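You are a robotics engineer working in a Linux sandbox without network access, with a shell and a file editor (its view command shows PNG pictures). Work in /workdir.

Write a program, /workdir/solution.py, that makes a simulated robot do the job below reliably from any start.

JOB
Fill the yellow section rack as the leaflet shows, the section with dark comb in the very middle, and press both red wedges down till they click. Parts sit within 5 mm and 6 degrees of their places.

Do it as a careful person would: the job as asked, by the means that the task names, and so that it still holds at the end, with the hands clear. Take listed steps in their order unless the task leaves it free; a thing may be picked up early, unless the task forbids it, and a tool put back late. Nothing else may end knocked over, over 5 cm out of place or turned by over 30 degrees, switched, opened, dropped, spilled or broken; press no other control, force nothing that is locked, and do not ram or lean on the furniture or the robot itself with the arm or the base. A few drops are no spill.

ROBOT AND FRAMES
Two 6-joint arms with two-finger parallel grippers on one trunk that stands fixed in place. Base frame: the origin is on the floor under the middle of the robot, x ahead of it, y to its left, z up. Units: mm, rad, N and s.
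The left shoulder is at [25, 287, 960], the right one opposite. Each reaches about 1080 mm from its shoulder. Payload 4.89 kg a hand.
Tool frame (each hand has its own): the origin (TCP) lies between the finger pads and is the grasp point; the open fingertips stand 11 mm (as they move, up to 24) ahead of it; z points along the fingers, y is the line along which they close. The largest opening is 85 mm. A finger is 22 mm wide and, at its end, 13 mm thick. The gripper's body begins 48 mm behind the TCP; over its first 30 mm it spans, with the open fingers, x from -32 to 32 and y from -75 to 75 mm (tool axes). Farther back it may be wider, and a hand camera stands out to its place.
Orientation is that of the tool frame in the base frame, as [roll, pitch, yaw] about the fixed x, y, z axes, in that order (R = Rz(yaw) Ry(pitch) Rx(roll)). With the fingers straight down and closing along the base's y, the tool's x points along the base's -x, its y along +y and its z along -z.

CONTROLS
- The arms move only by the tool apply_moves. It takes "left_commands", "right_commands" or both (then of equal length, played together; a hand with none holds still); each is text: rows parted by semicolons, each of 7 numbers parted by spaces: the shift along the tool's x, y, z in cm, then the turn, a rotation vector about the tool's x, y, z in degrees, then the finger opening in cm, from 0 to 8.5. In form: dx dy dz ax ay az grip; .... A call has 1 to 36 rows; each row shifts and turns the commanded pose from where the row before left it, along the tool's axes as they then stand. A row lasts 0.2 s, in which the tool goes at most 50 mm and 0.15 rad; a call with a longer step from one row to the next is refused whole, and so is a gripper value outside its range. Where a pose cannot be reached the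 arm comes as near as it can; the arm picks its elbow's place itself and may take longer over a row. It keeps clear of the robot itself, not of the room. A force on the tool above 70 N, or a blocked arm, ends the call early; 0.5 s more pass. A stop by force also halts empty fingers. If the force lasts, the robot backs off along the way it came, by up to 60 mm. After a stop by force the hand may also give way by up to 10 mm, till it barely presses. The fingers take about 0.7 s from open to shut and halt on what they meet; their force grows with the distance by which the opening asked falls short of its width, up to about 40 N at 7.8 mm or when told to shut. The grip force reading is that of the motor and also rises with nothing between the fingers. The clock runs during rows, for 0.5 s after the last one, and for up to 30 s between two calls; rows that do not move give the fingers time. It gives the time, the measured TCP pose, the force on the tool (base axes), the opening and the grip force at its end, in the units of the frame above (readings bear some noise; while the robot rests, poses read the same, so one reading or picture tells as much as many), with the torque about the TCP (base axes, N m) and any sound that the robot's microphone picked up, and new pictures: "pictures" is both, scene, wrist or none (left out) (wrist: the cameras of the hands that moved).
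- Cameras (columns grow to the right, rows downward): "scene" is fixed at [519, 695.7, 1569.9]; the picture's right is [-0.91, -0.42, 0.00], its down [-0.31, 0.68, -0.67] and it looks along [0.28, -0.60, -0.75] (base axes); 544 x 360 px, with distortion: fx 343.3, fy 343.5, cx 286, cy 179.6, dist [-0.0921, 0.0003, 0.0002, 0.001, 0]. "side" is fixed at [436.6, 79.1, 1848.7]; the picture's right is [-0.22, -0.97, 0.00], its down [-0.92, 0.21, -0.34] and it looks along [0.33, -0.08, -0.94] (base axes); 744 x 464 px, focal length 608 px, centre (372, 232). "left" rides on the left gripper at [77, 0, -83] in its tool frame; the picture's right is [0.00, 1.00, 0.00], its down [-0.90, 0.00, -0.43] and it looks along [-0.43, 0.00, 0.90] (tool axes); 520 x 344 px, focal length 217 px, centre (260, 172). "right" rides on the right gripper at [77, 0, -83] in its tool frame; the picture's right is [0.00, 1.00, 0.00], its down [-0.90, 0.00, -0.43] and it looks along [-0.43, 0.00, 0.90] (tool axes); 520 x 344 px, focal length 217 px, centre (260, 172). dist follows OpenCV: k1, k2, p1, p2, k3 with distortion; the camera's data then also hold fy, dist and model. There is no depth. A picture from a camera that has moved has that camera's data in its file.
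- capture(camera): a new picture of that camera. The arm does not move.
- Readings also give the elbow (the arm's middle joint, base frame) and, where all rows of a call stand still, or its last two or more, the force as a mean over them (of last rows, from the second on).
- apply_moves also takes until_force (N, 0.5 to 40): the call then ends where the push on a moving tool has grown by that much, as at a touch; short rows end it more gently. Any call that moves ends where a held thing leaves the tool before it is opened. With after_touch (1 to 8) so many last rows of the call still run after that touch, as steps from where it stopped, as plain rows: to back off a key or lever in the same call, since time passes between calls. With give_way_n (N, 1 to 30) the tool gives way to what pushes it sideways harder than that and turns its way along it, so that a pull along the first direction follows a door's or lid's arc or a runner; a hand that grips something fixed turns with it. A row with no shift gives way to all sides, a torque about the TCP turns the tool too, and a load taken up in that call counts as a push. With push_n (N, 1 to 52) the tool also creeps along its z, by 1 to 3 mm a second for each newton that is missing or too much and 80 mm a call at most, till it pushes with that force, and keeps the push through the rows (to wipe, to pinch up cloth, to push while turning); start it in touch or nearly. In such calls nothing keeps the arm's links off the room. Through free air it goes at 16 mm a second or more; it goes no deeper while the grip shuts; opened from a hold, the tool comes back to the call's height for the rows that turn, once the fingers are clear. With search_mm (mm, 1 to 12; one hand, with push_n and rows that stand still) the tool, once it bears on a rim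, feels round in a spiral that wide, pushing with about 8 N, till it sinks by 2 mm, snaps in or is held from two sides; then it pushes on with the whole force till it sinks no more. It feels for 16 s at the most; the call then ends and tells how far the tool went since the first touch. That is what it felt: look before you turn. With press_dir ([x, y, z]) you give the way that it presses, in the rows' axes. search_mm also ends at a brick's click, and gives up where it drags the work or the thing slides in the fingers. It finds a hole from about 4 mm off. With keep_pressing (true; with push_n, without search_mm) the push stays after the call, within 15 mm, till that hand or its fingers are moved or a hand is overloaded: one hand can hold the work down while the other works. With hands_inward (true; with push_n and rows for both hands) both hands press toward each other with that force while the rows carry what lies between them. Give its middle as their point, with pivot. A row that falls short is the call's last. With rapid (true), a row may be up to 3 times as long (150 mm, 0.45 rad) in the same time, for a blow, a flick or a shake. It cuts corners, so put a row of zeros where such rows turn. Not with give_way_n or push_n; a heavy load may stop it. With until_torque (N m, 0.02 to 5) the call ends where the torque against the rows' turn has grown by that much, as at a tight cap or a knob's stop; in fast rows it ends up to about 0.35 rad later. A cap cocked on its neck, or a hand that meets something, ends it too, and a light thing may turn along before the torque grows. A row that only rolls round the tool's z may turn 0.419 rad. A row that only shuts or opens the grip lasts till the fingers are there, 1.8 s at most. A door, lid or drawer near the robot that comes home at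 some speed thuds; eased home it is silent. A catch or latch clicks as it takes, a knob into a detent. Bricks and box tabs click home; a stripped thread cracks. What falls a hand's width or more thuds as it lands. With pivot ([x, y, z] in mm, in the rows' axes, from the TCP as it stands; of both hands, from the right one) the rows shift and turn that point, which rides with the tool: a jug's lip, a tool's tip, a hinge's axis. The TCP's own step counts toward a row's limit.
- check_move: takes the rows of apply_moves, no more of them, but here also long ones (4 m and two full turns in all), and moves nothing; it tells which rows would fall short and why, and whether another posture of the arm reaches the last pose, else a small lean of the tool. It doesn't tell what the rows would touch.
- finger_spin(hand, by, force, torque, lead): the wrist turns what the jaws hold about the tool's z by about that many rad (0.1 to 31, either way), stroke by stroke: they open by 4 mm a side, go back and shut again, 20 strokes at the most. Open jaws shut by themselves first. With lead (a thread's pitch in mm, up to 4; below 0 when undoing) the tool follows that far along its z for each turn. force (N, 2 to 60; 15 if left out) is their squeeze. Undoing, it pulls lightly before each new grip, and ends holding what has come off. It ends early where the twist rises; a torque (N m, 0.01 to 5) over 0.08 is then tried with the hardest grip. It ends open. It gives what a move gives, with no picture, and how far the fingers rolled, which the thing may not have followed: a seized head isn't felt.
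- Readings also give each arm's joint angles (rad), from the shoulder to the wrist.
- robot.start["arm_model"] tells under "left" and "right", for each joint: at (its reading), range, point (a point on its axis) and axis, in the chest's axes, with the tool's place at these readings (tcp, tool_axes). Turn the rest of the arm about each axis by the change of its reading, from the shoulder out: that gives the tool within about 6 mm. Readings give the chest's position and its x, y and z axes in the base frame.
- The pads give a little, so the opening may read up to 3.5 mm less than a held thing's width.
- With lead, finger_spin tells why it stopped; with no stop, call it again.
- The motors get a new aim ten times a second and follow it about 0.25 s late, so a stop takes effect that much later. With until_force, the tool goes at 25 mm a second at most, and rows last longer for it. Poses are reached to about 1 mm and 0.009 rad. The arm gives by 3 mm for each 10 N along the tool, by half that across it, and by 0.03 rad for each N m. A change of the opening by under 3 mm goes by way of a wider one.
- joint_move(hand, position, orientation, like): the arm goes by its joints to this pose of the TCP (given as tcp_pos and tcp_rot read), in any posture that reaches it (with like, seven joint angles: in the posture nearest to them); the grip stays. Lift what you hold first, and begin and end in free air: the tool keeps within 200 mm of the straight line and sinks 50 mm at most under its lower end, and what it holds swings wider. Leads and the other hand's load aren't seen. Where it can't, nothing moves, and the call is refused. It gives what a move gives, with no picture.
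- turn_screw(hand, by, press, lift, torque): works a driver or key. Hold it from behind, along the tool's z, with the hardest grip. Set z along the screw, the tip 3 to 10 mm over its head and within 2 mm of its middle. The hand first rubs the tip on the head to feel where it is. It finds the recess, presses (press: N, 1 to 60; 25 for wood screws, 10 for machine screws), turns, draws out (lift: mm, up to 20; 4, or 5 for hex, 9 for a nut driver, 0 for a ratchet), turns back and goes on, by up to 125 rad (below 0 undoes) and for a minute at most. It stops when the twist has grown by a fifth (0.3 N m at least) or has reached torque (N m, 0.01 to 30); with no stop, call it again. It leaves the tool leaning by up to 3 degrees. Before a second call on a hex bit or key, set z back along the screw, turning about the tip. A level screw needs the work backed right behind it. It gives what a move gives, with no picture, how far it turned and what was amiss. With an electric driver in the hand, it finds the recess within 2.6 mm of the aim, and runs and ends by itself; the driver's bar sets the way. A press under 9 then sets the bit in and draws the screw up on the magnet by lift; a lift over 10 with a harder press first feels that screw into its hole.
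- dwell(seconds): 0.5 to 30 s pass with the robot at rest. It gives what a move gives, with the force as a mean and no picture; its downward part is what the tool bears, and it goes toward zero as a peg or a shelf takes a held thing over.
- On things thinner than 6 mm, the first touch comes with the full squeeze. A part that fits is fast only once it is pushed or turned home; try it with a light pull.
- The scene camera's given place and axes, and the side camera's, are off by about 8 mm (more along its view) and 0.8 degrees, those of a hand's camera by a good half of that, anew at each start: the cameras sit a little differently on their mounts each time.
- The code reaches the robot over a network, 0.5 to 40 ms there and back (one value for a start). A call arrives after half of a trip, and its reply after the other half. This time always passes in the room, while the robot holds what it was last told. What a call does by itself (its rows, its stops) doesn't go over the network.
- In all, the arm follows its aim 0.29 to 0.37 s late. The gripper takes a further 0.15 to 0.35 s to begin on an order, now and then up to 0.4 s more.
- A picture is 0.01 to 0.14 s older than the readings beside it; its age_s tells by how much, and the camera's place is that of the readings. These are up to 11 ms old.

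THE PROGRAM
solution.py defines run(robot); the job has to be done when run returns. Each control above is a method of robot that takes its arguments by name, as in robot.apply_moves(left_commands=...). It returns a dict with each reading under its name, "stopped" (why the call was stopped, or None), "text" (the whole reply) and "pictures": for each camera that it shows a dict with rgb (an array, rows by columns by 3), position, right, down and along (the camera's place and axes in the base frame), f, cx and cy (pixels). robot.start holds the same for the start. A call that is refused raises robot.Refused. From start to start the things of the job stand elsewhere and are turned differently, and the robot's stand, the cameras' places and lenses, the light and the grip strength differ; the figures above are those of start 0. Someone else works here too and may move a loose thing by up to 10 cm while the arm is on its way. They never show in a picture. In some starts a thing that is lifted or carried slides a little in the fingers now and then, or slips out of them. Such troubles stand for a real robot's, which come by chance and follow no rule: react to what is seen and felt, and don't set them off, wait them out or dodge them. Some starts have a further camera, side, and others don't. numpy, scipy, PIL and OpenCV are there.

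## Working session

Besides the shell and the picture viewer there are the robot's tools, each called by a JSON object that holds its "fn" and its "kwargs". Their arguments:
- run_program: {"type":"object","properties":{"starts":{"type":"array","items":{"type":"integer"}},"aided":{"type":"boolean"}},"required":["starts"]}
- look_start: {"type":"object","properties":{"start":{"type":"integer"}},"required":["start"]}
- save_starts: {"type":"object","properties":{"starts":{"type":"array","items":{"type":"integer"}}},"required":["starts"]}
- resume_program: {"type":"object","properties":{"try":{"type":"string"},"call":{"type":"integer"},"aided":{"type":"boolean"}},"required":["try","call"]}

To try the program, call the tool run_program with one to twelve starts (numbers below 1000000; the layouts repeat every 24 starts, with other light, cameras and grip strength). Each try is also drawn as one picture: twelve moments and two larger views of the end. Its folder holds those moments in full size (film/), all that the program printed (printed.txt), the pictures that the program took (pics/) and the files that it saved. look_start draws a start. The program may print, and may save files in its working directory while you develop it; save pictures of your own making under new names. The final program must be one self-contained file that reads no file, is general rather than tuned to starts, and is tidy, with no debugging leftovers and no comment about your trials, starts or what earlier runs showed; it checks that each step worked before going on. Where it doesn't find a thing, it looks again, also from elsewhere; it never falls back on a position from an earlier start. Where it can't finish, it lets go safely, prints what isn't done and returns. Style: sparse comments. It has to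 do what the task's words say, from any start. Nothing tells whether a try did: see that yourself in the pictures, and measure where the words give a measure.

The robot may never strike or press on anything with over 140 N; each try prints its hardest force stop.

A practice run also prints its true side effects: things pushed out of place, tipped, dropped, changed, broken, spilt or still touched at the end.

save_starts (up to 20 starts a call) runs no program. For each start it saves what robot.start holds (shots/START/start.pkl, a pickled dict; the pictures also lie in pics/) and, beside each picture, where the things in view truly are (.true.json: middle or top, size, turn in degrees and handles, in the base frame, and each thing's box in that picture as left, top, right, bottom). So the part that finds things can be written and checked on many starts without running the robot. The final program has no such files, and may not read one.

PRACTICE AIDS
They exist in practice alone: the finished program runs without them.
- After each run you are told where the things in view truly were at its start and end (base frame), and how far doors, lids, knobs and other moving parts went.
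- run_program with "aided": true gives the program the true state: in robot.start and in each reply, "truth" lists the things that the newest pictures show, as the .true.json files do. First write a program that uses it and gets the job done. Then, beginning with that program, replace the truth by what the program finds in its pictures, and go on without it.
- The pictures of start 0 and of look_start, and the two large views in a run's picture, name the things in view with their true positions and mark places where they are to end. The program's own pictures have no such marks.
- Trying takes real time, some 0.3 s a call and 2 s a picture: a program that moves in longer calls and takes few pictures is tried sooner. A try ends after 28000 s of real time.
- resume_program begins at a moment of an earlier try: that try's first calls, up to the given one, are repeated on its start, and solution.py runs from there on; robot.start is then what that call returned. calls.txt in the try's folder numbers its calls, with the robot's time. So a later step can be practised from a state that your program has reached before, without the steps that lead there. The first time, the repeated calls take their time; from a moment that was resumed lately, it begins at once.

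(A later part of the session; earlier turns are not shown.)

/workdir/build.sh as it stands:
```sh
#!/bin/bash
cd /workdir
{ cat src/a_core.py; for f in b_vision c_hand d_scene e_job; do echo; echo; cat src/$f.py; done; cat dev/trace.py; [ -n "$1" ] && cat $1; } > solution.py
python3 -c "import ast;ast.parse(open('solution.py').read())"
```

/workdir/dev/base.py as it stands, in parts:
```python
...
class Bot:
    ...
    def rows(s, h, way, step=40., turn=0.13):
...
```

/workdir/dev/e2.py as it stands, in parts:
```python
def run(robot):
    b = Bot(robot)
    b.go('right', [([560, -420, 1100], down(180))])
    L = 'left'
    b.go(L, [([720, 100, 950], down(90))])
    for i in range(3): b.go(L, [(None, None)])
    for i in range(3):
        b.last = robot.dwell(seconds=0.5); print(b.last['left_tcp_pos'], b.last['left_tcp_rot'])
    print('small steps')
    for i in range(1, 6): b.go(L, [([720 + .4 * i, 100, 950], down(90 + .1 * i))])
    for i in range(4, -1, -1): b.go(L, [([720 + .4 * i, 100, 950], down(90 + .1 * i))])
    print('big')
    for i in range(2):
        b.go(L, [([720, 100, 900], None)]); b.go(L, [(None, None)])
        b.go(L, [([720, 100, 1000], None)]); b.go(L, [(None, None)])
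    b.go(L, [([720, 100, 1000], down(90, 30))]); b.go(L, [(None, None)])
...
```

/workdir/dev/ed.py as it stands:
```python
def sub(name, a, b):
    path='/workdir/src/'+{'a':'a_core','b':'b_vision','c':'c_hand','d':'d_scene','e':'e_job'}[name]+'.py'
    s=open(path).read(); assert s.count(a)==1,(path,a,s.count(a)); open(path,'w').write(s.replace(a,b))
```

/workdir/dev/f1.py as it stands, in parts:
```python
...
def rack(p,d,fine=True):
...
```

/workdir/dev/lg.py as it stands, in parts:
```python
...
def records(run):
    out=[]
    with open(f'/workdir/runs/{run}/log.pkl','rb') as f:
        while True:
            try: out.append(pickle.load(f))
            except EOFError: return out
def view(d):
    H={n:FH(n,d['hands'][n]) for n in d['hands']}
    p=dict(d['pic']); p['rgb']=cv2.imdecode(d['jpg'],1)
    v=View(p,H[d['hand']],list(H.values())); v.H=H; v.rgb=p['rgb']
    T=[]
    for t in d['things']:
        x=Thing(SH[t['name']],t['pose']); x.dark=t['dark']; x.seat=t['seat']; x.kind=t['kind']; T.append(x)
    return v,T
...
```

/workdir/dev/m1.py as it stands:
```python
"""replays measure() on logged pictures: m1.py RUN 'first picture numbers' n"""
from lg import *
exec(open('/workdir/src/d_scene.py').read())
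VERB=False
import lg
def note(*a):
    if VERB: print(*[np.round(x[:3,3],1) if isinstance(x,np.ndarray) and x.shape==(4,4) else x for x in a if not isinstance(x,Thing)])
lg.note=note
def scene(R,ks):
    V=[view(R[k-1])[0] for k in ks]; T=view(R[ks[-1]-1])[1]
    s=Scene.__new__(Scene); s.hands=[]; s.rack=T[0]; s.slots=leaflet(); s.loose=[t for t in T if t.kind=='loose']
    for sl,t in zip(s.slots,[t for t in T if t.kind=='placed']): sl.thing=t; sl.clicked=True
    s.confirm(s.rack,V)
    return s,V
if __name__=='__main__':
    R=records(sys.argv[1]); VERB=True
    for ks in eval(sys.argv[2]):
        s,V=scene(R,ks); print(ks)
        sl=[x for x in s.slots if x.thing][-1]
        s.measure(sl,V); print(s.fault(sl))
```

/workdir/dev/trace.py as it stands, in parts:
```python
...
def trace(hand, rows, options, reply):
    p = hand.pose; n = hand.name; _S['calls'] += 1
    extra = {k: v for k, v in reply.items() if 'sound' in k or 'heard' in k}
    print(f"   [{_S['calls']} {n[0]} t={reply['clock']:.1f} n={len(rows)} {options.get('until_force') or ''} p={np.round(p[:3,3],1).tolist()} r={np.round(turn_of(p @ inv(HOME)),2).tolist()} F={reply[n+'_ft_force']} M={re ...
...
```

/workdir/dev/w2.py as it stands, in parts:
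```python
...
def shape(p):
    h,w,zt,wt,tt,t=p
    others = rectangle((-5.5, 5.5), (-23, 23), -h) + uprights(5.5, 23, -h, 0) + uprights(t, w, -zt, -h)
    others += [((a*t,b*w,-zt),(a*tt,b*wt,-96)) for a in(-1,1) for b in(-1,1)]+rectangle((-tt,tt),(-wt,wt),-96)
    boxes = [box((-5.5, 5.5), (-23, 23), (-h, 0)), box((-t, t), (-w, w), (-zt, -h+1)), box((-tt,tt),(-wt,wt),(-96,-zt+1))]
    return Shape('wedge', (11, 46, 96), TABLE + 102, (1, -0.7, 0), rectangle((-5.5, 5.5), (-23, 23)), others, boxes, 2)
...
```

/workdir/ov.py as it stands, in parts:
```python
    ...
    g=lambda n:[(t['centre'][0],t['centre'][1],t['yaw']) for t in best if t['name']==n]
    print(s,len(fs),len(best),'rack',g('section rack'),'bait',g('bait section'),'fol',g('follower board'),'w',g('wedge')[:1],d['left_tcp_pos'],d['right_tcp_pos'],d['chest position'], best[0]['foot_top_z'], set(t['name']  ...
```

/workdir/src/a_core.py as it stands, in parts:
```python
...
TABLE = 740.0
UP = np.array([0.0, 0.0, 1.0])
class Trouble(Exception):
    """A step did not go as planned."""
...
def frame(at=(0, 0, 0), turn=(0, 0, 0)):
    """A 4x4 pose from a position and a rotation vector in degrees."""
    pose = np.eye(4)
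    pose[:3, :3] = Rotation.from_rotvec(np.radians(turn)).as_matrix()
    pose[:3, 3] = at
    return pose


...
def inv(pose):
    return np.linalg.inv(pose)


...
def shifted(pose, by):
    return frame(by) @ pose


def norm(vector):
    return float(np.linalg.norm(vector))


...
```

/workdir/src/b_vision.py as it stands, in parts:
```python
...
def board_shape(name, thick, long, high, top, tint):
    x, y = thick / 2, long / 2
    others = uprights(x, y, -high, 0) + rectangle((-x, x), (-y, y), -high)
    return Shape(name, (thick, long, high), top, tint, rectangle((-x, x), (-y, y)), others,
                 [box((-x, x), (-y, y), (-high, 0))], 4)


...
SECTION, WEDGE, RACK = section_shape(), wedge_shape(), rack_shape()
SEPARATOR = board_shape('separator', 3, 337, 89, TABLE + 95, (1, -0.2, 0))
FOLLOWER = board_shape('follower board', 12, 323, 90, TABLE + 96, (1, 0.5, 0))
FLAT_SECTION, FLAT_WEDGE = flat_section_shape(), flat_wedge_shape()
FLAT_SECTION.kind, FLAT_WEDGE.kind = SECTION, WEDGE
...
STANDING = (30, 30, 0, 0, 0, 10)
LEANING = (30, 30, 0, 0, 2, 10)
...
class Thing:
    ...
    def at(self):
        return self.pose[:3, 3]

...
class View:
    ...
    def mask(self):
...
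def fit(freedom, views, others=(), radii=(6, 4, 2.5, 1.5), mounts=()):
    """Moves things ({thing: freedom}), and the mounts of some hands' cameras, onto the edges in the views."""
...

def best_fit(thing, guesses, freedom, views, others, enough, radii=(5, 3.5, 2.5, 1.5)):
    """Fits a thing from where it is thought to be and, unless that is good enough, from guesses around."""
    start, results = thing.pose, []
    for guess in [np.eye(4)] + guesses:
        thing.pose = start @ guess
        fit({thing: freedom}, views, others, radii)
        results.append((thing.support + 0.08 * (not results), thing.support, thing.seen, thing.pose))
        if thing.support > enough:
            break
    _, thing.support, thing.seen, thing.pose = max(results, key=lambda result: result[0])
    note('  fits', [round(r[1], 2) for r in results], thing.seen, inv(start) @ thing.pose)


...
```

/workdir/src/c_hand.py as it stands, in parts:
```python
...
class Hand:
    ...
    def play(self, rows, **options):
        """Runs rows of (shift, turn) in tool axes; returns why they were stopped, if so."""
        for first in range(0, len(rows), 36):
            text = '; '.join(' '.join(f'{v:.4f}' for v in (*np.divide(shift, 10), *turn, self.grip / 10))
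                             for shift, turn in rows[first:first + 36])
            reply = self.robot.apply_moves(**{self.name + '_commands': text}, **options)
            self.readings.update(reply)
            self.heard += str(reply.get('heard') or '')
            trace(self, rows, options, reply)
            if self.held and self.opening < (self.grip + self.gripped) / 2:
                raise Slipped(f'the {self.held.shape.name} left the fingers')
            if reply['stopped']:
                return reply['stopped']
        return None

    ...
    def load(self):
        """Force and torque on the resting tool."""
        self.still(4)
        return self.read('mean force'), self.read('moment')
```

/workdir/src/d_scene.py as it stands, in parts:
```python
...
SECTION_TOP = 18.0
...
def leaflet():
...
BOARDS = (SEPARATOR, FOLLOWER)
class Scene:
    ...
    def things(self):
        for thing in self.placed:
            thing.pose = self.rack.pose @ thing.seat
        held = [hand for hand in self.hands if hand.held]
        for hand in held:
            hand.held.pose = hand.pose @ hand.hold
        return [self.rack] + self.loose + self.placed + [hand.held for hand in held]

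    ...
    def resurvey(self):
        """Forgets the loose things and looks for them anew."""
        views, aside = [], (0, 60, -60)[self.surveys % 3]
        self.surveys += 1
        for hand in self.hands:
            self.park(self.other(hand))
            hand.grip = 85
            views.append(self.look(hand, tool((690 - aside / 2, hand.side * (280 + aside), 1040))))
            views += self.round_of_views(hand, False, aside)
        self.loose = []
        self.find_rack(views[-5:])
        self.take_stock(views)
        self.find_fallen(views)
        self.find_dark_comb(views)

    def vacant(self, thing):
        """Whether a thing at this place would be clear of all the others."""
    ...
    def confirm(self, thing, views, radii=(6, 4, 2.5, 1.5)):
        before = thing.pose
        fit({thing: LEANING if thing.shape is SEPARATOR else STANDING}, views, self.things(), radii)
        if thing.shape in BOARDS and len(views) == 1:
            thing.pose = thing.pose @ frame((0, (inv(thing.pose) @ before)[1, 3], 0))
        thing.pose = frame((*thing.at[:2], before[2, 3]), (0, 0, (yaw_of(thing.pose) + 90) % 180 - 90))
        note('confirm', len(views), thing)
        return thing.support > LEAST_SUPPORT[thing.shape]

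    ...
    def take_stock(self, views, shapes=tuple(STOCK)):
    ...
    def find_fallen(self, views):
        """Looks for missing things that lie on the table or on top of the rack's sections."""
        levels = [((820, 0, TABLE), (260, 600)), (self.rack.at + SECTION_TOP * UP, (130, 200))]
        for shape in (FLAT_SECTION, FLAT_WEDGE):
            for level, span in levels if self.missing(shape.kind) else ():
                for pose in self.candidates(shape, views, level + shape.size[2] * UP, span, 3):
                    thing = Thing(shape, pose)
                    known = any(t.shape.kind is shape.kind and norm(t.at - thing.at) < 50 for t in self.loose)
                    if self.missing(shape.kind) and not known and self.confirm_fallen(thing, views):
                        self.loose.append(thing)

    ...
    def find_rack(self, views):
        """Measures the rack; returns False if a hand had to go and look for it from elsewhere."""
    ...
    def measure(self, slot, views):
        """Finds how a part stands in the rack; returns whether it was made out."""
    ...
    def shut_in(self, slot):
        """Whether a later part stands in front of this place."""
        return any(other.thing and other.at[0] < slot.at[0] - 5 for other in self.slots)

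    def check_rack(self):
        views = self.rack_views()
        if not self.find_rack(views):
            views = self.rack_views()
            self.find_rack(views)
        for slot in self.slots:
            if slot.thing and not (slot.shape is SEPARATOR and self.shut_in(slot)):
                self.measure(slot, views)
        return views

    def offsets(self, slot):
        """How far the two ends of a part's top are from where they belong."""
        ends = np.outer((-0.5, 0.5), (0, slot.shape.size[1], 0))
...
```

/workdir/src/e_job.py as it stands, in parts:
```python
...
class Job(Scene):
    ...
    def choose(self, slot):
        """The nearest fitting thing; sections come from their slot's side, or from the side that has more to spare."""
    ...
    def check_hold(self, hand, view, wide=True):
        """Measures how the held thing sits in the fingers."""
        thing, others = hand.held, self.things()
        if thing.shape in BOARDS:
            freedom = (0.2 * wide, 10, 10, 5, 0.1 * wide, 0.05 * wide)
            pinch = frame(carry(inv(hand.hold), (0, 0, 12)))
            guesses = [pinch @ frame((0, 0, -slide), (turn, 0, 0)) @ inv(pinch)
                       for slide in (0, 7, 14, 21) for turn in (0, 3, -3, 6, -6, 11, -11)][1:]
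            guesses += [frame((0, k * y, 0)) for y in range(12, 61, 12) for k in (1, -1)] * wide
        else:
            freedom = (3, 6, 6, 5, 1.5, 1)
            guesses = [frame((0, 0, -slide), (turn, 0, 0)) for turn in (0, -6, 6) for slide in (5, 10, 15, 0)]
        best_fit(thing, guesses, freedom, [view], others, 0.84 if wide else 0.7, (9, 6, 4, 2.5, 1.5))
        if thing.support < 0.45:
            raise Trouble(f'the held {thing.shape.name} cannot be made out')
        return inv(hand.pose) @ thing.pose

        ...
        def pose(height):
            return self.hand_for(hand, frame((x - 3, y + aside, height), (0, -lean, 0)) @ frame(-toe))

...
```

```bash
cd /workdir; sed -n 402,500p runs/023_start102/printed.txt | grep -v "picture\|seated\|  fits" | cut -c1-170 | awk '!/^   \[/ || NR<22'; grep -n "picture" runs/023_start102/printed.txt | awk -F: '$1>415 && $1<500' | tr -d ' \n'
```

```text
confirm 2 <rack [733.4, 7.6, 838.0][0.0, 0.0, -3.76] sup=0.94/600>
STEP section 1 of row 3 missing fetch 1
grasp left <section [944.8, 261.0, 848.0][0.0, 0.0, -24.26] sup=0.80/786> 15.3 [-0.  0. -2.] 0.0
   [274 r t=453.5 n=9  p=[560.1, -380.3, 1050.7] r=[0.21, 0.06, -0.09] F=[-0.2, 0.7, 0.3] M=[0.01, 0.0, 0.02] w=85.1 g=0.1  ]
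   [275 l t=460.9 n=33  p=[945.0, 262.1, 901.3] r=[0.41, -0.27, -114.28] F=[0.7, 0.7, 0.1] M=[-0.06, 0.0, 0.01] w=53.2 g=0.2  ]
confirm 1 <section [945.2, 260.4, 848.0][0.0, 0.0, -24.83] sup=0.99/142>
   [277 l t=462.3 n=3  p=[945.3, 259.1, 878.1] r=[0.47, -0.23, -114.68] F=[-0.6, -0.3, -0.1] M=[0.03, -0.01, 0.01] w=53.2 g=0.1  ]
   [278 l t=463.2 n=1  p=[945.0, 260.6, 878.0] r=[0.55, -0.35, -114.68] F=[0.2, 0.8, -0.4] M=[0.03, 0.04, 0.01] w=53.2 g=0.0  ]
   [279 l t=466.1 n=11 5 p=[944.7, 261.4, 846.6] r=[0.6, -0.31, -114.68] F=[-0.4, 0.0, 0.2] M=[0.01, 0.01, -0.03] w=53.2 g=0.0  ]
   [280 l t=467.6 n=2  p=[944.9, 261.3, 847.1] r=[0.26, 0.22, -114.68] F=[0.6, -0.2, 2.2] M=[-0.01, 0.04, 0.0] w=42.4 g=15.2  ]
   [281 l t=468.5 n=1  p=[944.9, 261.3, 847.1] r=[0.26, 0.22, -114.68] F=[0.6, -0.9, 2.6] M=[-0.01, 0.04, -0.01] w=42.4 g=14.4  ]
   [282 l t=470.5 n=6  p=[944.8, 261.3, 869.6] r=[0.26, 0.22, -114.68] F=[0.2, 0.4, -0.3] M=[0.0, -0.02, -0.04] w=42.4 g=14.1  ]
   [283 l t=472.8 n=8  p=[937.5, 264.2, 978.1] r=[2.84, -3.81, -114.64] F=[1.0, -0.1, -1.2] M=[0.01, -0.02, 0.02] w=42.4 g=14.7  ]
   [284 l t=474.9 n=12  p=[790.0, 175.7, 982.2] r=[0.94, -1.48, -102.07] F=[0.9, 1.1, -0.4] M=[-0.11, 0.11, -0.02] w=38.5 g=0.1 stopped in row 9 (left hand): the held thi
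TROUBLE the section left the fingers
   [285 l t=476.2 n=3  p=[791.1, 176.3, 984.6] r=[1.15, -1.74, -102.52] F=[-0.2, 0.3, -0.3] M=[0.0, 0.01, -0.01] w=38.5 g=0.0  ]
   [286 l t=477.4 n=2  p=[791.2, 176.3, 984.5] r=[1.15, -1.74, -102.52] F=[-0.6, -0.2, 0.0] M=[0.03, -0.06, 0.03] w=38.5 g=0.0  ]
   [287 r t=478.5 n=2  p=[560.0, -379.7, 1050.5] r=[0.21, 0.06, -0.09] F=[1.2, 0.0, 0.2] M=[-0.01, 0.01, 0.01] w=85.1 g=0.1  ]
   [288 l t=482.4 n=16  p=[623.6, 169.3, 996.9] r=[-9.47, -44.52, -22.37] F=[-0.6, -0.7, 0.8] M=[-0.02, 0.03, 0.02] w=85.4 g=0.0  ]
   [290 l t=485.4 n=11  p=[763.2, 76.5, 942.7] r=[0.23, 8.02, -3.75] F=[0.3, -0.4, 0.1] M=[-0.01, 0.0, -0.01] w=85.4 g=0.0  ]
   [292 l t=487.4 n=6  p=[753.7, -64.2, 942.6] r=[0.35, 8.02, -3.76] F=[1.0, 0.4, 0.9] M=[0.04, 0.0, -0.02] w=85.4 g=0.1  ]
confirm 3 <rack [733.2, 7.3, 838.0][0.0, 0.0, -3.77] sup=0.94/938>
UNSEEN section 0.36 385 [-39.4, 109.1, 18.0][0.0, 0.0, 0.0]
confirm 5 <rack [733.1, 7.4, 838.0][0.0, 0.0, -3.75] sup=0.94/999>
candidates section [0.96, 0.96, 0.59, 0.59, 0.59, 0.54, 0.54, 0.53, 0.52, 0.5, 0.49, 0.49, 0.48, 0.47]
confirm 10 <section [939.9, -261.9, 848.0][0.0, 0.0, 2.0] sup=0.83/778>
confirm 10 <section [839.0, -257.3, 848.0][0.0, 0.0, -0.39] sup=0.96/560>
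candidates follower board [0.92, 0.75, 0.58, 0.43, 0.39, 0.37]
confirm 10 <follower board [889.2, -7.5, 836.0][0.0, 0.0, 3.23] sup=0.75/1635>
candidates wedge [0.93, 0.91, 0.62, 0.58, 0.56, 0.56, 0.56]
confirm 10 <wedge [760.9, 445.4, 842.0][0.0, 0.0, 8.27] sup=0.68/413>
confirm 10 <wedge [760.9, 447.0, 836.0][0.0, 0.0, 8.12] sup=0.49/433>
confirm 10 <wedge [705.4, 437.7, 842.0][0.0, 0.0, 8.4] sup=0.53/521>
confirm 10 <wedge [705.5, 438.9, 836.0][0.0, 0.0, 6.43] sup=0.33/524>
candidates fallen section [0.61, 0.25, 0.23]
fallen [(0.76), (0.58)] <fallen section [975.7, 185.6, 787.0][-0.1, -0.08, -12.81] sup=0.76/1669>
candidates fallen section [0.29, 0.23, 0.23]
stand up 244 <fallen section [975.7, 185.6, 787.0][-0.12, 0.15, 167.19] sup=0.76/1669> [52.5, 0.0, 12.2][127.28, 127.28, 0.0] [664.2, 278.5, 848.0][0.0, 0.0, 0.0]
pinch left <fallen section [975.6, 185.6, 787.1][0.23, -0.08, 167.27] sup=0.98/674> [0.2, -0.0, 0.1][-0.13, -0.25, 0.08]
426:[289picture50left]428:[291picture51left]430:[293picture52left]453:[295picture53left]455:[297picture54left]457:[299picture55left]459:[301picture56left]461:[303picture57left]464:[306picture58right]466:[308picture59right]468:[310picture60right]470:[312picture61right]472:[314picture62right]490:[317picture63left]492:[319picture64left]
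```

```bash
cd /workdir; for f in runs/02[0-3]_*/printed.txt; do grep -B3 "left the fingers" $f | grep -v "^--" | sed 's/ F=.*w=/ w=/; s/ r=\[[^]]*\]//' | cut -c1-110 | sed "s#^#$(echo $f | cut -d/ -f2) #"; done | grep -v "picture\|confirm\|fits"
```

```text
020_start3    [327 r t=536.7 n=6  p=[839.6, -273.1, 881.4] w=42.8 g=11.1  ]
020_start3    [328 r t=538.8 n=7  p=[839.5, -273.9, 989.6] w=42.8 g=10.5  ]
020_start3    [329 r t=540.9 n=11  p=[732.4, -146.8, 993.1] w=39.3 g=0.0 stopped in row 8 (right hand): the held thing le
020_start3 TROUBLE the section left the fingers
020_start3     return self.play([(np.zeros(3), np.zeros(3))] * rows)
020_start3            ~~~~~~~~~^^^^^^^^^^^^^^^^^^^^^^^^^^^^^^^^^^^^^
020_start3   File "solution.py", line 464, in play
020_start3     raise Slipped(f'the {self.held.shape.name} left the fingers')
020_start3 <run_path>.Slipped: the section left the fingers
020_start8    [45 l t=95.6 n=2  p=[779.5, 126.5, 989.2] w=42.8 g=12.4  ]
020_start8    [46 l t=102.2 n=29 3 p=[779.4, 127.0, 878.4] w=39.5 g=0.1 stopped in row 29 (left hand): the force on the t
020_start8 TROUBLE the section left the fingers
020_start8     return self.play([(np.zeros(3), np.zeros(3))] * rows)
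020_start8            ~~~~~~~~~^^^^^^^^^^^^^^^^^^^^^^^^^^^^^^^^^^^^^
020_start8   File "solution.py", line 464, in play
020_start8     raise Slipped(f'the {self.held.shape.name} left the fingers')
020_start8 <run_path>.Slipped: the section left the fingers
021_start3    [444 l t=773.3 n=2  p=[560.0, 380.3, 1050.8] w=12.1 g=37.0  ]
021_start3    [445 r t=777.0 n=15  p=[562.6, -381.1, 1047.4] w=85.3 g=0.0  ]
021_start3    [446 l t=780.1 n=19  p=[763.1, 198.8, 995.4] w=0.0 g=30.3 stopped in row 13 (left hand): the held thing lef
021_start3 The left hand: the follower board left the fingers.
022_start16    [38 l t=76.9 n=1  p=[676.4, 334.5, 845.9] w=42.0 g=18.5  ]
022_start16    [39 l t=78.7 n=6  p=[676.1, 334.7, 870.4] w=42.0 g=18.8  ]
022_start16    [40 l t=81.6 n=8  p=[677.2, 332.8, 976.3] w=37.9 g=0.1 stopped in row 8 (left hand): the held thing left th
022_start16 TROUBLE the section left the fingers
022_start16    [407 l t=642.5 n=1  p=[868.2, 44.2, 831.4] w=12.0 g=38.8  ]
022_start16    [408 l t=644.3 n=6  p=[868.1, 42.8, 856.0] w=12.0 g=38.7  ]
022_start16    [409 l t=645.4 n=7  p=[868.5, 44.4, 876.2] w=0.0 g=31.5 stopped in row 4 (left hand): the held thing left t
022_start16 TROUBLE the follower board left the fingers
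022_start3    [227 r t=383.9 n=1  p=[948.3, -10.1, 834.0] w=2.8 g=31.8  ]
022_start3    [228 r t=385.8 n=6  p=[948.3, -10.0, 858.0] w=2.8 g=31.2  ]
022_start3    [229 r t=387.9 n=8  p=[947.4, -10.6, 937.8] w=0.3 g=30.1 stopped in row 8 (right hand): the held thing left
022_start3 TROUBLE the separator left the fingers
022_start3    [455 l t=773.7 n=6  p=[687.5, 466.6, 866.8] w=46.1 g=36.7  ]
022_start3    [456 l t=775.8 n=7  p=[688.9, 467.0, 967.1] w=46.1 g=36.5  ]
022_start3    [457 l t=778.7 n=16  p=[652.9, 195.1, 978.6] w=0.0 g=30.0 stopped in row 12 (left hand): the held thing lef
022_start3 TROUBLE the wedge left the fingers
023_start102    [282 l t=470.5 n=6  p=[944.8, 261.3, 869.6] w=42.4 g=14.1  ]
023_start102    [283 l t=472.8 n=8  p=[937.5, 264.2, 978.1] w=42.4 g=14.7  ]
023_start102    [284 l t=474.9 n=12  p=[790.0, 175.7, 982.2] w=38.5 g=0.1 stopped in row 9 (left hand): the held thing left
023_start102 TROUBLE the section left the fingers
023_start106    [284 l t=461.2 n=1  p=[960.1, 286.7, 846.5] w=42.3 g=16.0  ]
023_start106    [285 l t=463.1 n=6  p=[959.8, 287.7, 870.3] w=42.3 g=16.4  ]
023_start106    [286 l t=465.1 n=8  p=[956.9, 288.2, 941.6] w=38.2 g=0.1 stopped in row 8 (left hand): the held thing left 
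023_start106 TROUBLE the section left the fingers
```

```bash
cd /workdir; cp -r src src_D; cd dev; cat > _r.py <<'E'
from ed import sub
sub('b','''FLAT_SECTION, FLAT_WEDGE = flat''','''BLOCK = board_shape('wedge block', 50, 60, 50, TABLE + 50, (1, 0, 0))
FLAT_SECTION, FLAT_WEDGE = flat''')
sub('d','''        before = thing.pose
        fit({thing: LEANING if thing.shape is SEPARATOR else STANDING}, views, self.things(), radii)
        if thing.shape in BOARDS and len(views) == 1:
            thing.pose = thing.pose @ frame((0, (inv(thing.pose) @ before)[1, 3], 0))
''','''        before, others = thing.pose, self.things()
        freedom = LEANING if thing.shape is SEPARATOR else STANDING
        if thing.shape is WEDGE:
            others.append(Thing(BLOCK, shifted(before, (BLOCK.top - thing.at[2]) * UP)))
        fit({thing: freedom}, views, others, radii)
        if thing.shape in BOARDS and len(views) == 1:
            thing.pose = thing.pose @ frame((0, (inv(thing.pose) @ before)[1, 3], 0))
        elif thing.shape in BOARDS and thing.support > 0.35:
            best_fit(thing, along(range(10, 71, 10)), freedom, views, others, 0.8, radii, favour=0.01)
''')
sub('b','''def best_fit(thing, guesses, freedom, views, others, enough, radii=(5, 3.5, 2.5, 1.5)):''',
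'''def along(distances):
    return [frame((0, sign * distance, 0)) for distance in distances for sign in (1, -1)]


def best_fit(thing, guesses, freedom, views, others, enough, radii=(5, 3.5, 2.5, 1.5), favour=0.08):''')
sub('b','thing.support + 0.08 * (not results)','thing.support + favour * (not results)')
sub('e','''            guesses += [frame((0, k * y, 0)) for y in range(12, 61, 12) for k in (1, -1)] * wide''','''            guesses += along(range(12, 109, 12)) * wide''')
sub('d','''        self.loose = []
        self.find_rack(views[-5:])
''','''        known, self.loose = self.loose, []
        self.find_rack(views[-5:])
        for thing in known:
            if thing.shape in BOARDS and self.confirm(thing, views) and self.vacant(thing):
                self.loose.append(thing)
''')
sub('d','''"""Forgets the loose things and looks for them anew."""''','''"""Looks for all the loose things anew."""''')
sub('d','''        """Looks for missing things that lie on the table or on top of the rack's sections."""
        levels = [((820, 0, TABLE), (260, 600)), (self.rack.at + SECTION_TOP * UP, (130, 200))]
''','''        """Looks for missing things that lie on the table, in the rack or on top of its sections."""
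        levels = [((820, 0, TABLE), (260, 600)), (self.rack.at + SECTION_TOP * UP, (130, 200)),
                  (self.rack.at + (SECTION_TOP - 108) * UP, (70, 130))]
''')
sub('d','''        for slot in self.slots:
            if slot.thing and not (slot.shape is SEPARATOR and self.shut_in(slot)):
                self.measure(slot, views)
        return views
''','''        for slot in self.slots:
            if slot.thing and not (slot.shape is SEPARATOR and self.shut_in(slot)):
                if not self.measure(slot, views) and slot.thing.seen > 150 and slot.thing.support < 0.42:
                    slot.thing = None
                    raise Trouble(f'the {slot.name} is not in its place')
        return views
''')
E
python3 _r.py
cat > s2.py <<'E'
"""replays the first survey's take_stock on logged pictures"""
from m1 import *
import m1, json, re
for run in sorted(glob.glob(f'/workdir/runs/{sys.argv[1]}')):
    run=run.split('/')[-1]; R=records(run); n=int(run.split('start')[1])
    V=[view(r)[0] for r in R[:14]]; H=view(R[14])[0].H
    for v in V: v.hand.mount=H[v.hand.name].mount; v.hand.bias=H[v.hand.name].bias; v.mask()
    s=Scene.__new__(Scene); s.hands=[]; T=view(R[14])[1]; s.rack=T[0]; s.slots=leaflet(); s.loose=[t for t in T if t.shape is SECTION]
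    t0=time.time(); s.take_stock(V); TT=[]
    for j in glob.glob(f'/workdir/shots/{n%24}/pics/*.true.json'): TT+=json.load(open(j))['things']
    out=[]
    for t in s.loose:
        if t.shape is SECTION: continue
        d=min((t.at[:2]-x['centre'][:2] for x in TT if t.shape.name in x['name'] and 'block' not in x['name']),key=np.linalg.norm)
        out.append(f'{t.shape.name[:3]} {d.round().astype(int)} {t.support:.2f}'+(' LOW' if t.at[2]<t.shape.top else ''))
    print(run,round(time.time()-t0,1),*out,flush=True)
E
python3 s2.py '023_*'
```

```text
023_start100 17.3 fol [0 1] 0.86 sep [-1  0] 0.81 sep [-2  0] 0.74 wed [1 1] 0.62 wed [1 1] 0.73
023_start101 18.9 fol [ 0 -1] 0.80 sep [-2  0] 0.80 sep [-1  0] 0.77 wed [0 0] 0.73 wed [0 0] 0.80
023_start102 12.3 fol [0 0] 0.88 sep [-1  0] 0.84 sep [-1  0] 0.81 wed [0 0] 0.82 wed [0 0] 0.67
023_start103 12.4 fol [0 1] 0.91 sep [-1  0] 0.83 sep [-1  0] 0.80 wed [0 0] 0.81 wed [0 1] 0.76
023_start104 12.8 fol [0 0] 0.81 sep [-2  0] 0.88 sep [-2  0] 0.82 wed [0 0] 0.85 wed [0 1] 0.77
023_start105 19.6 fol [0 0] 0.70 sep [-2  0] 0.86 sep [-2  0] 0.84 wed [0 0] 0.77 wed [0 0] 0.70
023_start106 12.1 fol [0 0] 0.80 sep [-1  0] 0.86 sep [-1  0] 0.83 wed [0 0] 0.74 wed [1 1] 0.75
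023_start107 20.4 fol [ 0 -1] 0.75 sep [-1  0] 0.89 sep [-2  0] 0.83 wed [0 0] 0.84 wed [1 0] 0.70
023_start108 18.4 fol [0 1] 0.90 sep [-1  0] 0.73 sep [-1  0] 0.84 wed [0 0] 0.74 wed [1 0] 0.71
023_start109 18.7 fol [0 0] 0.94 sep [-2  0] 0.81 sep [-1  0] 0.74 wed [0 1] 0.66 wed [0 0] 0.75
023_start110 12.9 fol [-1  0] 0.89 sep [-2  0] 0.85 sep [-2  0] 0.83 wed [-1  0] 0.78 wed [-1  0] 0.74
023_start111 19.8 fol [0 0] 0.67 sep [-1  0] 0.89 sep [-2  0] 0.86 wed [0 0] 0.69 wed [0 1] 0.69
```

```bash
cd /workdir; cat > dev/x2.py <<'E'

_X = dict(armed=False, picks=0)
_play, _fetch, _run = Hand.play, Job.fetch, run
def play(self, rows, **options):
    flat = norm((self.pose[:3, :3] @ sum(r[0] for r in rows))[:2])
    if _X['armed'] and self.held and flat > 80 and len(rows) > 5 and not options:
        _X['armed'] = False
        k = int(_X['rng'].integers(1, len(rows) - 1))
        use = rows[:k + 3]
        text = '; '.join(' '.join(f'{v:.4f}' for v in (*np.divide(s, 10), *t, (self.grip if i < k else self.gripped + 8) / 10)) for i, (s, t) in enumerate(use))
        reply = self.robot.apply_moves(**{self.name + '_commands': text}); self.readings.update(reply)
        note('UP forced drop', self.held.shape.name, k, len(rows)); trace(self, use, {}, reply)
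        _play(self, [(np.zeros(3), np.zeros(3))] * 5)
    return _play(self, rows, **options)
def fetch(self, slot):
    rng = _X['rng']; index = self.slots.index(slot)
    if slot.tries == 1 and index in _X['moves']:
        t = self.choose(slot); pose = t.pose
        for _ in range(200):
            a = rng.uniform(0, 6.28); t.pose = shifted(pose, rng.uniform(40, 100) * np.array([np.cos(a), np.sin(a), 0])) @ frame(turn=(0, 0, rng.uniform(-20, 20)))
            if self.vacant(t) and 620 < t.at[0] < 970 and -440 < t.at[1] < 520: break
        note('UP moved', t.shape.name, np.round(t.at - pose[:3, 3]))
    _fetch(self, slot)
    if slot.tries == 1 and index in _X['drops']:
        _X['armed'] = True
    if slot.tries == 1 and index == _X['rack']:
        a = rng.uniform(0, 6.28); by = rng.uniform(30, 90) * np.array([0.5 * np.cos(a), np.sin(a), 0])
        self.rack.pose = shifted(self.rack.pose, by) @ frame(turn=(0, 0, rng.uniform(-8, 8))); note('UP rack moved', np.round(by))
Hand.play, Job.fetch = play, fetch
def run(robot):
    rng = _X['rng'] = np.random.default_rng(int(abs(sum(robot.start['left_tcp_pos'])) * 10 + abs(sum(robot.start['right_tcp_pos'])) * 10))
    sections = [0, 1, 2, 4, 5, 6, 8, 9, 10]
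    _X['drops'] = set(rng.choice(sections, 2, replace=False)) | {int(rng.choice([12, 13]))} | ({11} if rng.random() < 0.4 else set())
    _X['moves'] = set(rng.choice(sections + [12], 3, replace=False)); _X['rack'] = int(rng.integers(0, 14))
    note('UP plan', sorted(map(int, _X['drops'])), sorted(map(int, _X['moves'])), _X['rack'])
    _run(robot)
E
./build.sh dev/x2.py
```

```text
(no output)
```

{"fn": "run_program", "kwargs": {"starts": [0,1,2,5,7,12]}}

```text
start 0: the program ran to its end; ended at 1146 s after 588 calls; force stops 0; side effects: none; picture: runs/024_start0/film.png
truly, at the start (base frame, mm): section rack middle [709.0, 12.0, 789.0], turned -91.0 degrees; new section middle [660.0, 281.0, 794.0], turned -77.0 degrees; new section middle [765.0, 263.0, 794.0], turned -89.0 degrees; new section middle [834.0, 327.0, 794.0], turned -88.0 degrees; new section middle [913.0, 256.0, 794.0], turned -105.0 degrees; bait section middle [678.0, -407.0, 794.0], turned -76.0 degrees; new section middle [671.0, -244.0, 794.0], turned -90.0 degrees; new section middle [747.0, -267.0, 794.0], turned -86.0 degrees; new section middle [843.0, -252.0, 794.0], turned -98.0 degrees; new section middle [959.0, -257.0, 794.0], turned -85.0 degrees; slotted separator middle [911.0, -11.0, 790.0], turned -87.0 degrees; slotted separator middle [946.0, -9.0, 790.0], turned -87.0 degrees; follower board middle [873.0, -13.0, 791.0], turned -87.0 degrees; wedge middle [673.0, 471.0, 794.0], turned -98.0 degrees; wedge middle [729.0, 463.0, 794.0], turned -98.0 degrees
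truly, at the end (base frame, mm): section rack middle [709.0, 12.0, 789.0], turned -91.0 degrees; new section middle [776.0, 121.0, 802.0], turned -91.0 degrees; new section middle [775.0, 13.0, 802.0], turned -91.0 degrees; new section middle [723.0, 120.0, 802.0], turned -91.0 degrees; new section middle [668.0, 122.0, 802.0], turned -91.0 degrees; bait section middle [721.0, 11.0, 802.0], turned -91.0 degrees; new section middle [772.0, -96.0, 802.0], turned -91.0 degrees; new section middle [721.0, -97.0, 802.0], turned -91.0 degrees; new section middle [670.0, 14.0, 802.0], turned -91.0 degrees; new section middle [666.0, -96.0, 802.0], turned -91.0 degrees; slotted separator middle [748.0, 12.0, 793.0], turned -91.0 degrees; slotted separator middle [695.0, 14.0, 793.0], turned -91.0 degrees; follower board middle [858.0, -22.0, 772.0], turned -92.0 degrees; wedge middle [673.0, 471.0, 794.0], turned -98.0 degrees; wedge middle [729.0, 463.0, 794.0], turned -98.0 degrees; wedge block middle [701.0, 467.0, 765.0], turned -98.0 degrees

start 1: the program ran to its end; ended at 1188 s after 580 calls; force stops 0; side effects: rack section6 on the floor; picture: runs/024_start1/film.png
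truly, at the start (base frame, mm): section rack middle [721.0, 40.0, 789.0], turned -88.0 degrees; new section middle [647.0, 331.0, 794.0], turned -72.0 degrees; new section middle [748.0, 318.0, 794.0], turned -88.0 degrees; new section middle [829.0, 304.0, 794.0], turned -89.0 degrees; new section middle [916.0, 324.0, 794.0], turned -65.0 degrees; bait section middle [799.0, -425.0, 794.0], turned -67.0 degrees; new section middle [659.0, -296.0, 794.0], turned -107.0 degrees; new section middle [747.0, -248.0, 794.0], turned -97.0 degrees; new section middle [834.0, -226.0, 794.0], turned -99.0 degrees; new section middle [908.0, -290.0, 794.0], turned -94.0 degrees; slotted separator middle [937.0, 43.0, 790.0], turned -85.0 degrees; slotted separator middle [972.0, 46.0, 790.0], turned -85.0 degrees; follower board middle [900.0, 40.0, 791.0], turned -85.0 degrees; wedge middle [797.0, 471.0, 794.0], turned -115.0 degrees; wedge middle [848.0, 448.0, 794.0], turned -115.0 degrees; wedge block middle [822.0, 460.0, 765.0], turned -115.0 degrees
truly, at the end (base frame, mm): section rack middle [722.0, 40.0, 789.0], turned -88.0 degrees; new section middle [783.0, 151.0, 802.0], turned -88.0 degrees; new section middle [786.0, 42.0, 802.0], turned -89.0 degrees; new section middle [730.0, 149.0, 802.0], turned -88.0 degrees; new section middle [679.0, 148.0, 802.0], turned -88.0 degrees; bait section middle [734.0, 41.0, 802.0], turned -88.0 degrees; new section middle [1129.0, 182.0, 54.0], turned 26.0 degrees; new section middle [790.0, -67.0, 802.0], turned -88.0 degrees; new section middle [739.0, -69.0, 802.0], turned -88.0 degrees; new section middle [681.0, 37.0, 802.0], turned -88.0 degrees; slotted separator middle [761.0, 42.0, 793.0], turned -88.0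 degrees; slotted separator middle [708.0, 40.0, 793.0], turned -88.0 degrees; follower board middle [897.0, 39.0, 791.0], turned -84.0 degrees; wedge middle [797.0, 471.0, 794.0], turned -115.0 degrees; wedge middle [848.0, 448.0, 794.0], turned -115.0 degrees; wedge block middle [822.0, 460.0, 765.0], turned -115.0 degrees

start 2: the program ran to its end; ended at 992 s after 522 calls; force stops 0; side effects: none; picture: runs/024_start2/film.png
truly, at the start (base frame, mm): section rack middle [708.0, 18.0, 789.0], turned -91.0 degrees; new section middle [665.0, 290.0, 794.0], turned -90.0 degrees; new section middle [747.0, 285.0, 794.0], turned -93.0 degrees; new section middle [842.0, 329.0, 794.0], turned -89.0 degrees; new section middle [954.0, 273.0, 794.0], turned -90.0 degrees; bait section middle [782.0, -415.0, 794.0], turned -77.0 degrees; new section middle [657.0, -241.0, 794.0], turned -94.0 degrees; new section middle [735.0, -230.0, 794.0], turned -85.0 degrees; new section middle [832.0, -255.0, 794.0], turned -78.0 degrees; new section middle [963.0, -273.0, 794.0], turned -88.0 degrees; slotted separator middle [913.0, 30.0, 790.0], turned -94.0 degrees; slotted separator middle [948.0, 28.0, 790.0], turned -94.0 degrees; follower board middle [875.0, 32.0, 791.0], turned -94.0 degrees; wedge middle [638.0, 434.0, 794.0], turned -95.0 degrees; wedge middle [694.0, 429.0, 794.0], turned -95.0 degrees; wedge block middle [666.0, 431.0, 765.0], turned -95.0 degrees
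truly, at the end (base frame, mm): section rack middle [706.0, 18.0, 789.0], turned -91.0 degrees; new section middle [773.0, 126.0, 802.0], turned -91.0 degrees; new section middle [771.0, 17.0, 802.0], turned -90.0 degrees; new section middle [720.0, 127.0, 802.0], turned -91.0 degrees; new section middle [668.0, 128.0, 802.0], turned -91.0 degrees; bait section middle [720.0, 19.0, 802.0], turned -91.0 degrees; new section middle [769.0, -92.0, 802.0], turned -91.0 degrees; new section middle [719.0, -91.0, 802.0], turned -91.0 degrees; new section middle [637.0, -63.0, 853.0], turned -91.0 degrees; new section middle [654.0, -73.0, 894.0], turned -93.0 degrees; slotted separator middle [745.0, 19.0, 793.0], turned -91.0 degrees; slotted separator middle [693.0, 19.0, 793.0], turned -91.0 degrees; follower board middle [871.0, 33.0, 791.0], turned -94.0 degrees; wedge middle [638.0, 434.0, 794.0], turned -95.0 degrees; wedge middle [694.0, 429.0, 794.0], turned -95.0 degrees; wedge block middle [666.0, 431.0, 765.0], turned -95.0 degrees

start 5: the program ran to its end; ended at 1139 s after 589 calls; force stops 0; side effects: rack section8 on the floor; picture: runs/024_start5/film.png
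truly, at the start (base frame, mm): section rack middle [713.0, 36.0, 789.0], turned -88.0 degrees; new section middle [658.0, 317.0, 794.0], turned -85.0 degrees; new section middle [740.0, 297.0, 794.0], turned -92.0 degrees; new section middle [838.0, 289.0, 794.0], turned -87.0 degrees; new section middle [920.0, 278.0, 794.0], turned -91.0 degrees; bait section middle [829.0, -419.0, 794.0], turned -102.0 degrees; new section middle [639.0, -263.0, 794.0], turned -94.0 degrees; new section middle [753.0, -242.0, 794.0], turned -80.0 degrees; new section middle [838.0, -258.0, 794.0], turned -89.0 degrees; new section middle [925.0, -259.0, 794.0], turned -97.0 degrees; slotted separator middle [918.0, 17.0, 790.0], turned -101.0 degrees; slotted separator middle [952.0, 11.0, 790.0], turned -101.0 degrees; follower board middle [881.0, 25.0, 791.0], turned -101.0 degrees; wedge middle [749.0, 413.0, 794.0], turned -65.0 degrees; wedge middle [800.0, 437.0, 794.0], turned -65.0 degrees
truly, at the end (base frame, mm): section rack middle [713.0, 36.0, 789.0], turned -88.0 degrees; new section middle [775.0, 148.0, 802.0], turned -88.0 degrees; new section middle [778.0, 38.0, 802.0], turned -88.0 degrees; new section middle [722.0, 144.0, 802.0], turned -88.0 degrees; new section middle [667.0, 144.0, 802.0], turned -87.0 degrees; bait section middle [726.0, 36.0, 802.0], turned -88.0 degrees; new section middle [781.0, -71.0, 802.0], turned -88.0 degrees; new section middle [730.0, -72.0, 802.0], turned -88.0 degrees; new section middle [442.0, -198.0, 23.0], turned 94.0 degrees; new section middle [672.0, 35.0, 802.0], turned -87.0 degrees; slotted separator middle [752.0, 36.0, 793.0], turned -88.0 degrees; slotted separator middle [699.0, 36.0, 793.0], turned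 -88.0 degrees; follower board middle [879.0, 25.0, 791.0], turned -101.0 degrees; wedge middle [749.0, 413.0, 794.0], turned -65.0 degrees; wedge middle [800.0, 437.0, 794.0], turned -65.0 degrees; wedge block middle [774.0, 425.0, 765.0], turned -65.0 degrees

start 7: the program ran to its end; ended at 1257 s after 637 calls; force stops 0; side effects: none; picture: runs/024_start7/film.png
truly, at the start (base frame, mm): section rack middle [725.0, 23.0, 789.0], turned -92.0 degrees; new section middle [633.0, 299.0, 794.0], turned -90.0 degrees; new section middle [735.0, 310.0, 794.0], turned -129.0 degrees; new section middle [839.0, 281.0, 794.0], turned -82.0 degrees; new section middle [935.0, 248.0, 794.0], turned -112.0 degrees; bait section middle [855.0, -393.0, 794.0], turned -74.0 degrees; new section middle [647.0, -241.0, 794.0], turned -87.0 degrees; new section middle [756.0, -253.0, 794.0], turned -92.0 degrees; new section middle [825.0, -232.0, 794.0], turned -87.0 degrees; new section middle [910.0, -242.0, 794.0], turned -86.0 degrees; slotted separator middle [926.0, -2.0, 790.0], turned -84.0 degrees; slotted separator middle [961.0, 1.0, 790.0], turned -84.0 degrees; follower board middle [889.0, -6.0, 791.0], turned -84.0 degrees; wedge middle [752.0, 444.0, 794.0], turned -53.0 degrees; wedge middle [797.0, 478.0, 794.0], turned -53.0 degrees; wedge block middle [774.0, 461.0, 765.0], turned -53.0 degrees
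truly, at the end (base frame, mm): section rack middle [725.0, 23.0, 789.0], turned -92.0 degrees; new section middle [792.0, 130.0, 802.0], turned -92.0 degrees; new section middle [789.0, 21.0, 802.0], turned -92.0 degrees; new section middle [741.0, 131.0, 802.0], turned -92.0 degrees; new section middle [690.0, 133.0, 802.0], turned -92.0 degrees; bait section middle [737.0, 21.0, 802.0], turned -92.0 degrees; new section middle [787.0, -87.0, 802.0], turned -92.0 degrees; new section middle [735.0, -87.0, 802.0], turned -92.0 degrees; new section middle [685.0, 25.0, 802.0], turned -91.0 degrees; new section middle [682.0, -84.0, 802.0], turned -92.0 degrees; slotted separator middle [764.0, 22.0, 793.0], turned -92.0 degrees; slotted separator middle [712.0, 24.0, 793.0], turned -92.0 degrees; follower board middle [843.0, -18.0, 785.0], turned -90.0 degrees; wedge middle [752.0, 444.0, 794.0], turned -53.0 degrees; wedge middle [797.0, 478.0, 794.0], turned -53.0 degrees; wedge block middle [774.0, 461.0, 765.0], turned -53.0 degrees

start 12: the program ran to its end; ended at 1202 s after 585 calls; force stops 0; side effects: none; picture: runs/024_start12/film.png
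truly, at the start (base frame, mm): section rack middle [711.0, 9.0, 789.0], turned -91.0 degrees; new section middle [678.0, 279.0, 794.0], turned -91.0 degrees; new section middle [759.0, 286.0, 794.0], turned -82.0 degrees; new section middle [831.0, 291.0, 794.0], turned -91.0 degrees; new section middle [904.0, 337.0, 794.0], turned -91.0 degrees; bait section middle [833.0, -417.0, 794.0], turned -114.0 degrees; new section middle [668.0, -242.0, 794.0], turned -94.0 degrees; new section middle [737.0, -267.0, 794.0], turned -91.0 degrees; new section middle [826.0, -285.0, 794.0], turned -77.0 degrees; new section middle [948.0, -241.0, 794.0], turned -94.0 degrees; slotted separator middle [897.0, 6.0, 790.0], turned -82.0 degrees; slotted separator middle [932.0, 11.0, 790.0], turned -82.0 degrees; follower board middle [860.0, 1.0, 791.0], turned -82.0 degrees; wedge middle [713.0, 481.0, 794.0], turned -120.0 degrees; wedge middle [762.0, 453.0, 794.0], turned -120.0 degrees; wedge block middle [738.0, 467.0, 765.0], turned -120.0 degrees
truly, at the end (base frame, mm): section rack middle [711.0, 9.0, 789.0], turned -91.0 degrees; new section middle [777.0, 117.0, 802.0], turned -91.0 degrees; new section middle [776.0, 9.0, 802.0], turned -91.0 degrees; new section middle [724.0, 117.0, 802.0], turned -91.0 degrees; new section middle [670.0, 118.0, 802.0], turned -90.0 degrees; bait section middle [724.0, 9.0, 802.0], turned -91.0 degrees; new section middle [774.0, -101.0, 802.0], turned -91.0 degrees; new section middle [723.0, -101.0, 802.0], turned -91.0 degrees; new section middle [672.0, 10.0, 802.0], turned -90.0 degrees; new section middle [670.0, -99.0, 802.0], turned -89.0 degrees; slotted separator middle [750.0, 8.0, 793.0], turned -91.0 degrees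; slotted separator middle [698.0, 10.0, 793.0], turned -91.0 degrees; follower board middle [674.0, 4.0, 862.0], turned -87.0 degrees; wedge middle [713.0, 481.0, 794.0], turned -120.0 degrees; wedge middle [762.0, 453.0, 794.0], turned -120.0 degrees; wedge block middle [738.0, 467.0, 765.0], turned -120.0 degrees
```

```bash
cd /workdir; for f in runs/024_*/printed.txt; do echo $f; awk '/ t=/{match($0,/ t=[0-9.]+/); t=substr($0,RSTART,RLENGTH)} /^UP|TROUBLE|Stopped|Not done|^stand up|^pinch|^fallen wedge|STEP.*(take_out|press)|Traceback/{print "  " NR t, substr($0,1,120)}' $f | awk '{k=$3 $4 $5 $6 $7 $8; if(k==p){n++}else{if(n)print "      x" n+1; n=0; print}; p=k} END{if(n)print "      x" n+1}'; done
```

```text
runs/024_start0/printed.txt
  1 UP plan [1, 2, 11, 12] [4, 8, 10] 12
  98 t=126.3 UP forced drop section 6 8
  102 t=133.8 TROUBLE the left hand did not get to its place (fell short)
  154 t=199.9 UP forced drop section 7 9
  157 t=205.2 TROUBLE the section left the fingers
  301 t=361.4 UP moved section [ 27. -83.   0.]
  484 t=567.5 UP moved section [-27. -50.   0.]
  608 t=695.4 UP moved section [-57. -34.   0.]
  656 t=752.4 UP forced drop follower board 1 13
  659 t=756.1 TROUBLE the follower board left the fingers
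  722 t=814.9 TROUBLE no follower board was found
      x5
  1015 t=1133.2 Stopped: the follower board after row 3 could not be put in.
  1017 t=1145.6 Not done: follower board after row 3 missing; left wedge missing; right wedge missing.
runs/024_start1/printed.txt
  1 UP plan [2, 8, 12] [1, 8, 10] 0
  76 t=106.6 UP rack moved [16. 32.  0.]
  105 t=141.6 UP moved section [ 19. -51.   0.]
  151 t=191.6 UP forced drop section 5 12
  154 t=195.8 TROUBLE the section left the fingers
  494 t=564.1 UP moved section [28. 80.  0.]
  520 t=600.8 UP forced drop section 2 13
  523 t=604.5 TROUBLE the section left the fingers
  643 t=745.7 TROUBLE no section was found
      x6
  1010 t=1164.4 Stopped: the section 3 of row 3 could not be put in.
  1012 t=1188.2 Not done: section 3 of row 3 missing; follower board after row 3 missing; left wedge missing; right wedge missing.
runs/024_start12/printed.txt
  1 UP plan [6, 8, 11, 12] [0, 9, 10] 13
  61 t=54.0 UP moved section [ 0. 88.  0.]
  297 t=336.6 UP forced drop section 8 10
  300 t=341.9 TROUBLE the section left the fingers
  451 t=506.7 UP forced drop section 2 14
  454 t=510.6 TROUBLE the section left the fingers
  546 t=611.1 UP moved section [ 5. 55.  0.]
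  582 t=651.2 UP moved section [-29. -34.   0.]
  635 t=710.8 UP forced drop follower board 5 12
  638 t=715.2 TROUBLE the follower board left the fingers
  669 t=728.1 TROUBLE the section 1 of row 3 is not in its place
  697 t=752.8 TROUBLE the section 2 of row 3 is not in its place
  726 t=771.6 TROUBLE the section 3 of row 3 is not in its place
  755 t=792.5 TROUBLE the separator after row 2 is not in its place
  775 t=812.0 TROUBLE the section 1 of row 2 is not in its place
  795 t=826.2 TROUBLE the section 2 of row 2 is not in its place
  815 t=840.2 TROUBLE the section 3 of row 2 is not in its place
  835 t=854.3 TROUBLE the separator after row 1 is not in its place
  888 t=910.9 TROUBLE no separator was found
      x4
  1052 t=1169.9 Stopped: no separator was found.
  1054 t=1201.8 Not done: separator after row 1 missing; section 1 of row 2 missing; section 2 of row 2 missing; section 3 of row 2 miss
runs/024_start2/printed.txt
  1 UP plan [9, 10, 13] [2, 4, 12] 1
  100 t=125.8 UP rack moved [-14.  62.   0.]
  132 t=164.1 UP moved section [ 13. -39.   0.]
  245 t=272.5 UP moved section [ 18. -86.   0.]
  501 t=559.9 UP forced drop section 6 11
  504 t=564.5 TROUBLE the section left the fingers
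  607 t=671.3 TROUBLE the section does not keep its place over the rack
  635 t=691.6 TROUBLE the right hand did not get to its place (stopped in row 18 (right hand): the held thing left the tool; the comma
  704 t=759.9 TROUBLE no section was found
      x3
  887 t=969.7 Stopped: the section 2 of row 3 could not be put in.
  889 t=991.5 Not done: section 2 of row 3 missing; section 3 of row 3 missing; follower board after row 3 missing; left wedge missing
runs/024_start5/printed.txt
  1 UP plan [5, 9, 13] [1, 4, 5] 10
  86 t=109.1 UP moved section [-42.   5.   0.]
  252 t=269.3 UP moved section [ 28. -41.   0.]
  288 t=310.6 UP moved section [48. 53.  0.]
  306 t=328.5 UP forced drop section 7 16
  309 t=333.2 TROUBLE the section left the fingers
  555 t=611.0 UP forced drop section 6 12
  558 t=615.5 TROUBLE the section left the fingers
  654 t=722.5 TROUBLE no section was found
      x6
  1023 t=1119.7 Stopped: the section 3 of row 3 could not be put in.
  1025 t=1139.4 Not done: section 3 of row 3 missing; follower board after row 3 missing; left wedge missing; right wedge missing.
runs/024_start7/printed.txt
  1 UP plan [1, 4, 11, 13] [8, 9, 12] 5
  98 t=129.5 UP forced drop section 7 10
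  102 t=137.0 TROUBLE the left hand did not get to its place (fell short)
  266 t=314.6 UP forced drop section 2 9
  269 t=318.3 TROUBLE the section left the fingers
  335 t=378.1 stand up 228 <fallen section [771.7, -411.6, 788.0][-1.22, -0.48, 162.19] sup=0.94/792> [52.5, 0.0, 12.2][127.28, 127.28
  340 t=404.7 pinch right <fallen section [771.8, -411.4, 788.6][-1.4, -0.63, 162.29] sup=0.98/647> [-0.0, -0.3, 0.6][-0.12, 0.11, 0.1
  432 t=540.2 UP rack moved [-29.  45.   0.]
  574 t=691.3 UP moved section [-30.  72.   0.]
  619 t=749.7 UP moved section [-42.  -2.   0.]
  698 t=844.5 UP forced drop follower board 3 13
  701 t=848.4 TROUBLE the follower board left the fingers
  766 t=909.2 TROUBLE no follower board was found
      x3
  953 t=1127.8 TROUBLE the fingers met something beside a follower board
  1012 t=1179.8 TROUBLE no follower board was found
  1071 t=1240.8 Stopped: the follower board after row 3 could not be put in.
  1073 t=1257.3 Not done: follower board after row 3 missing; left wedge missing; right wedge missing.
```

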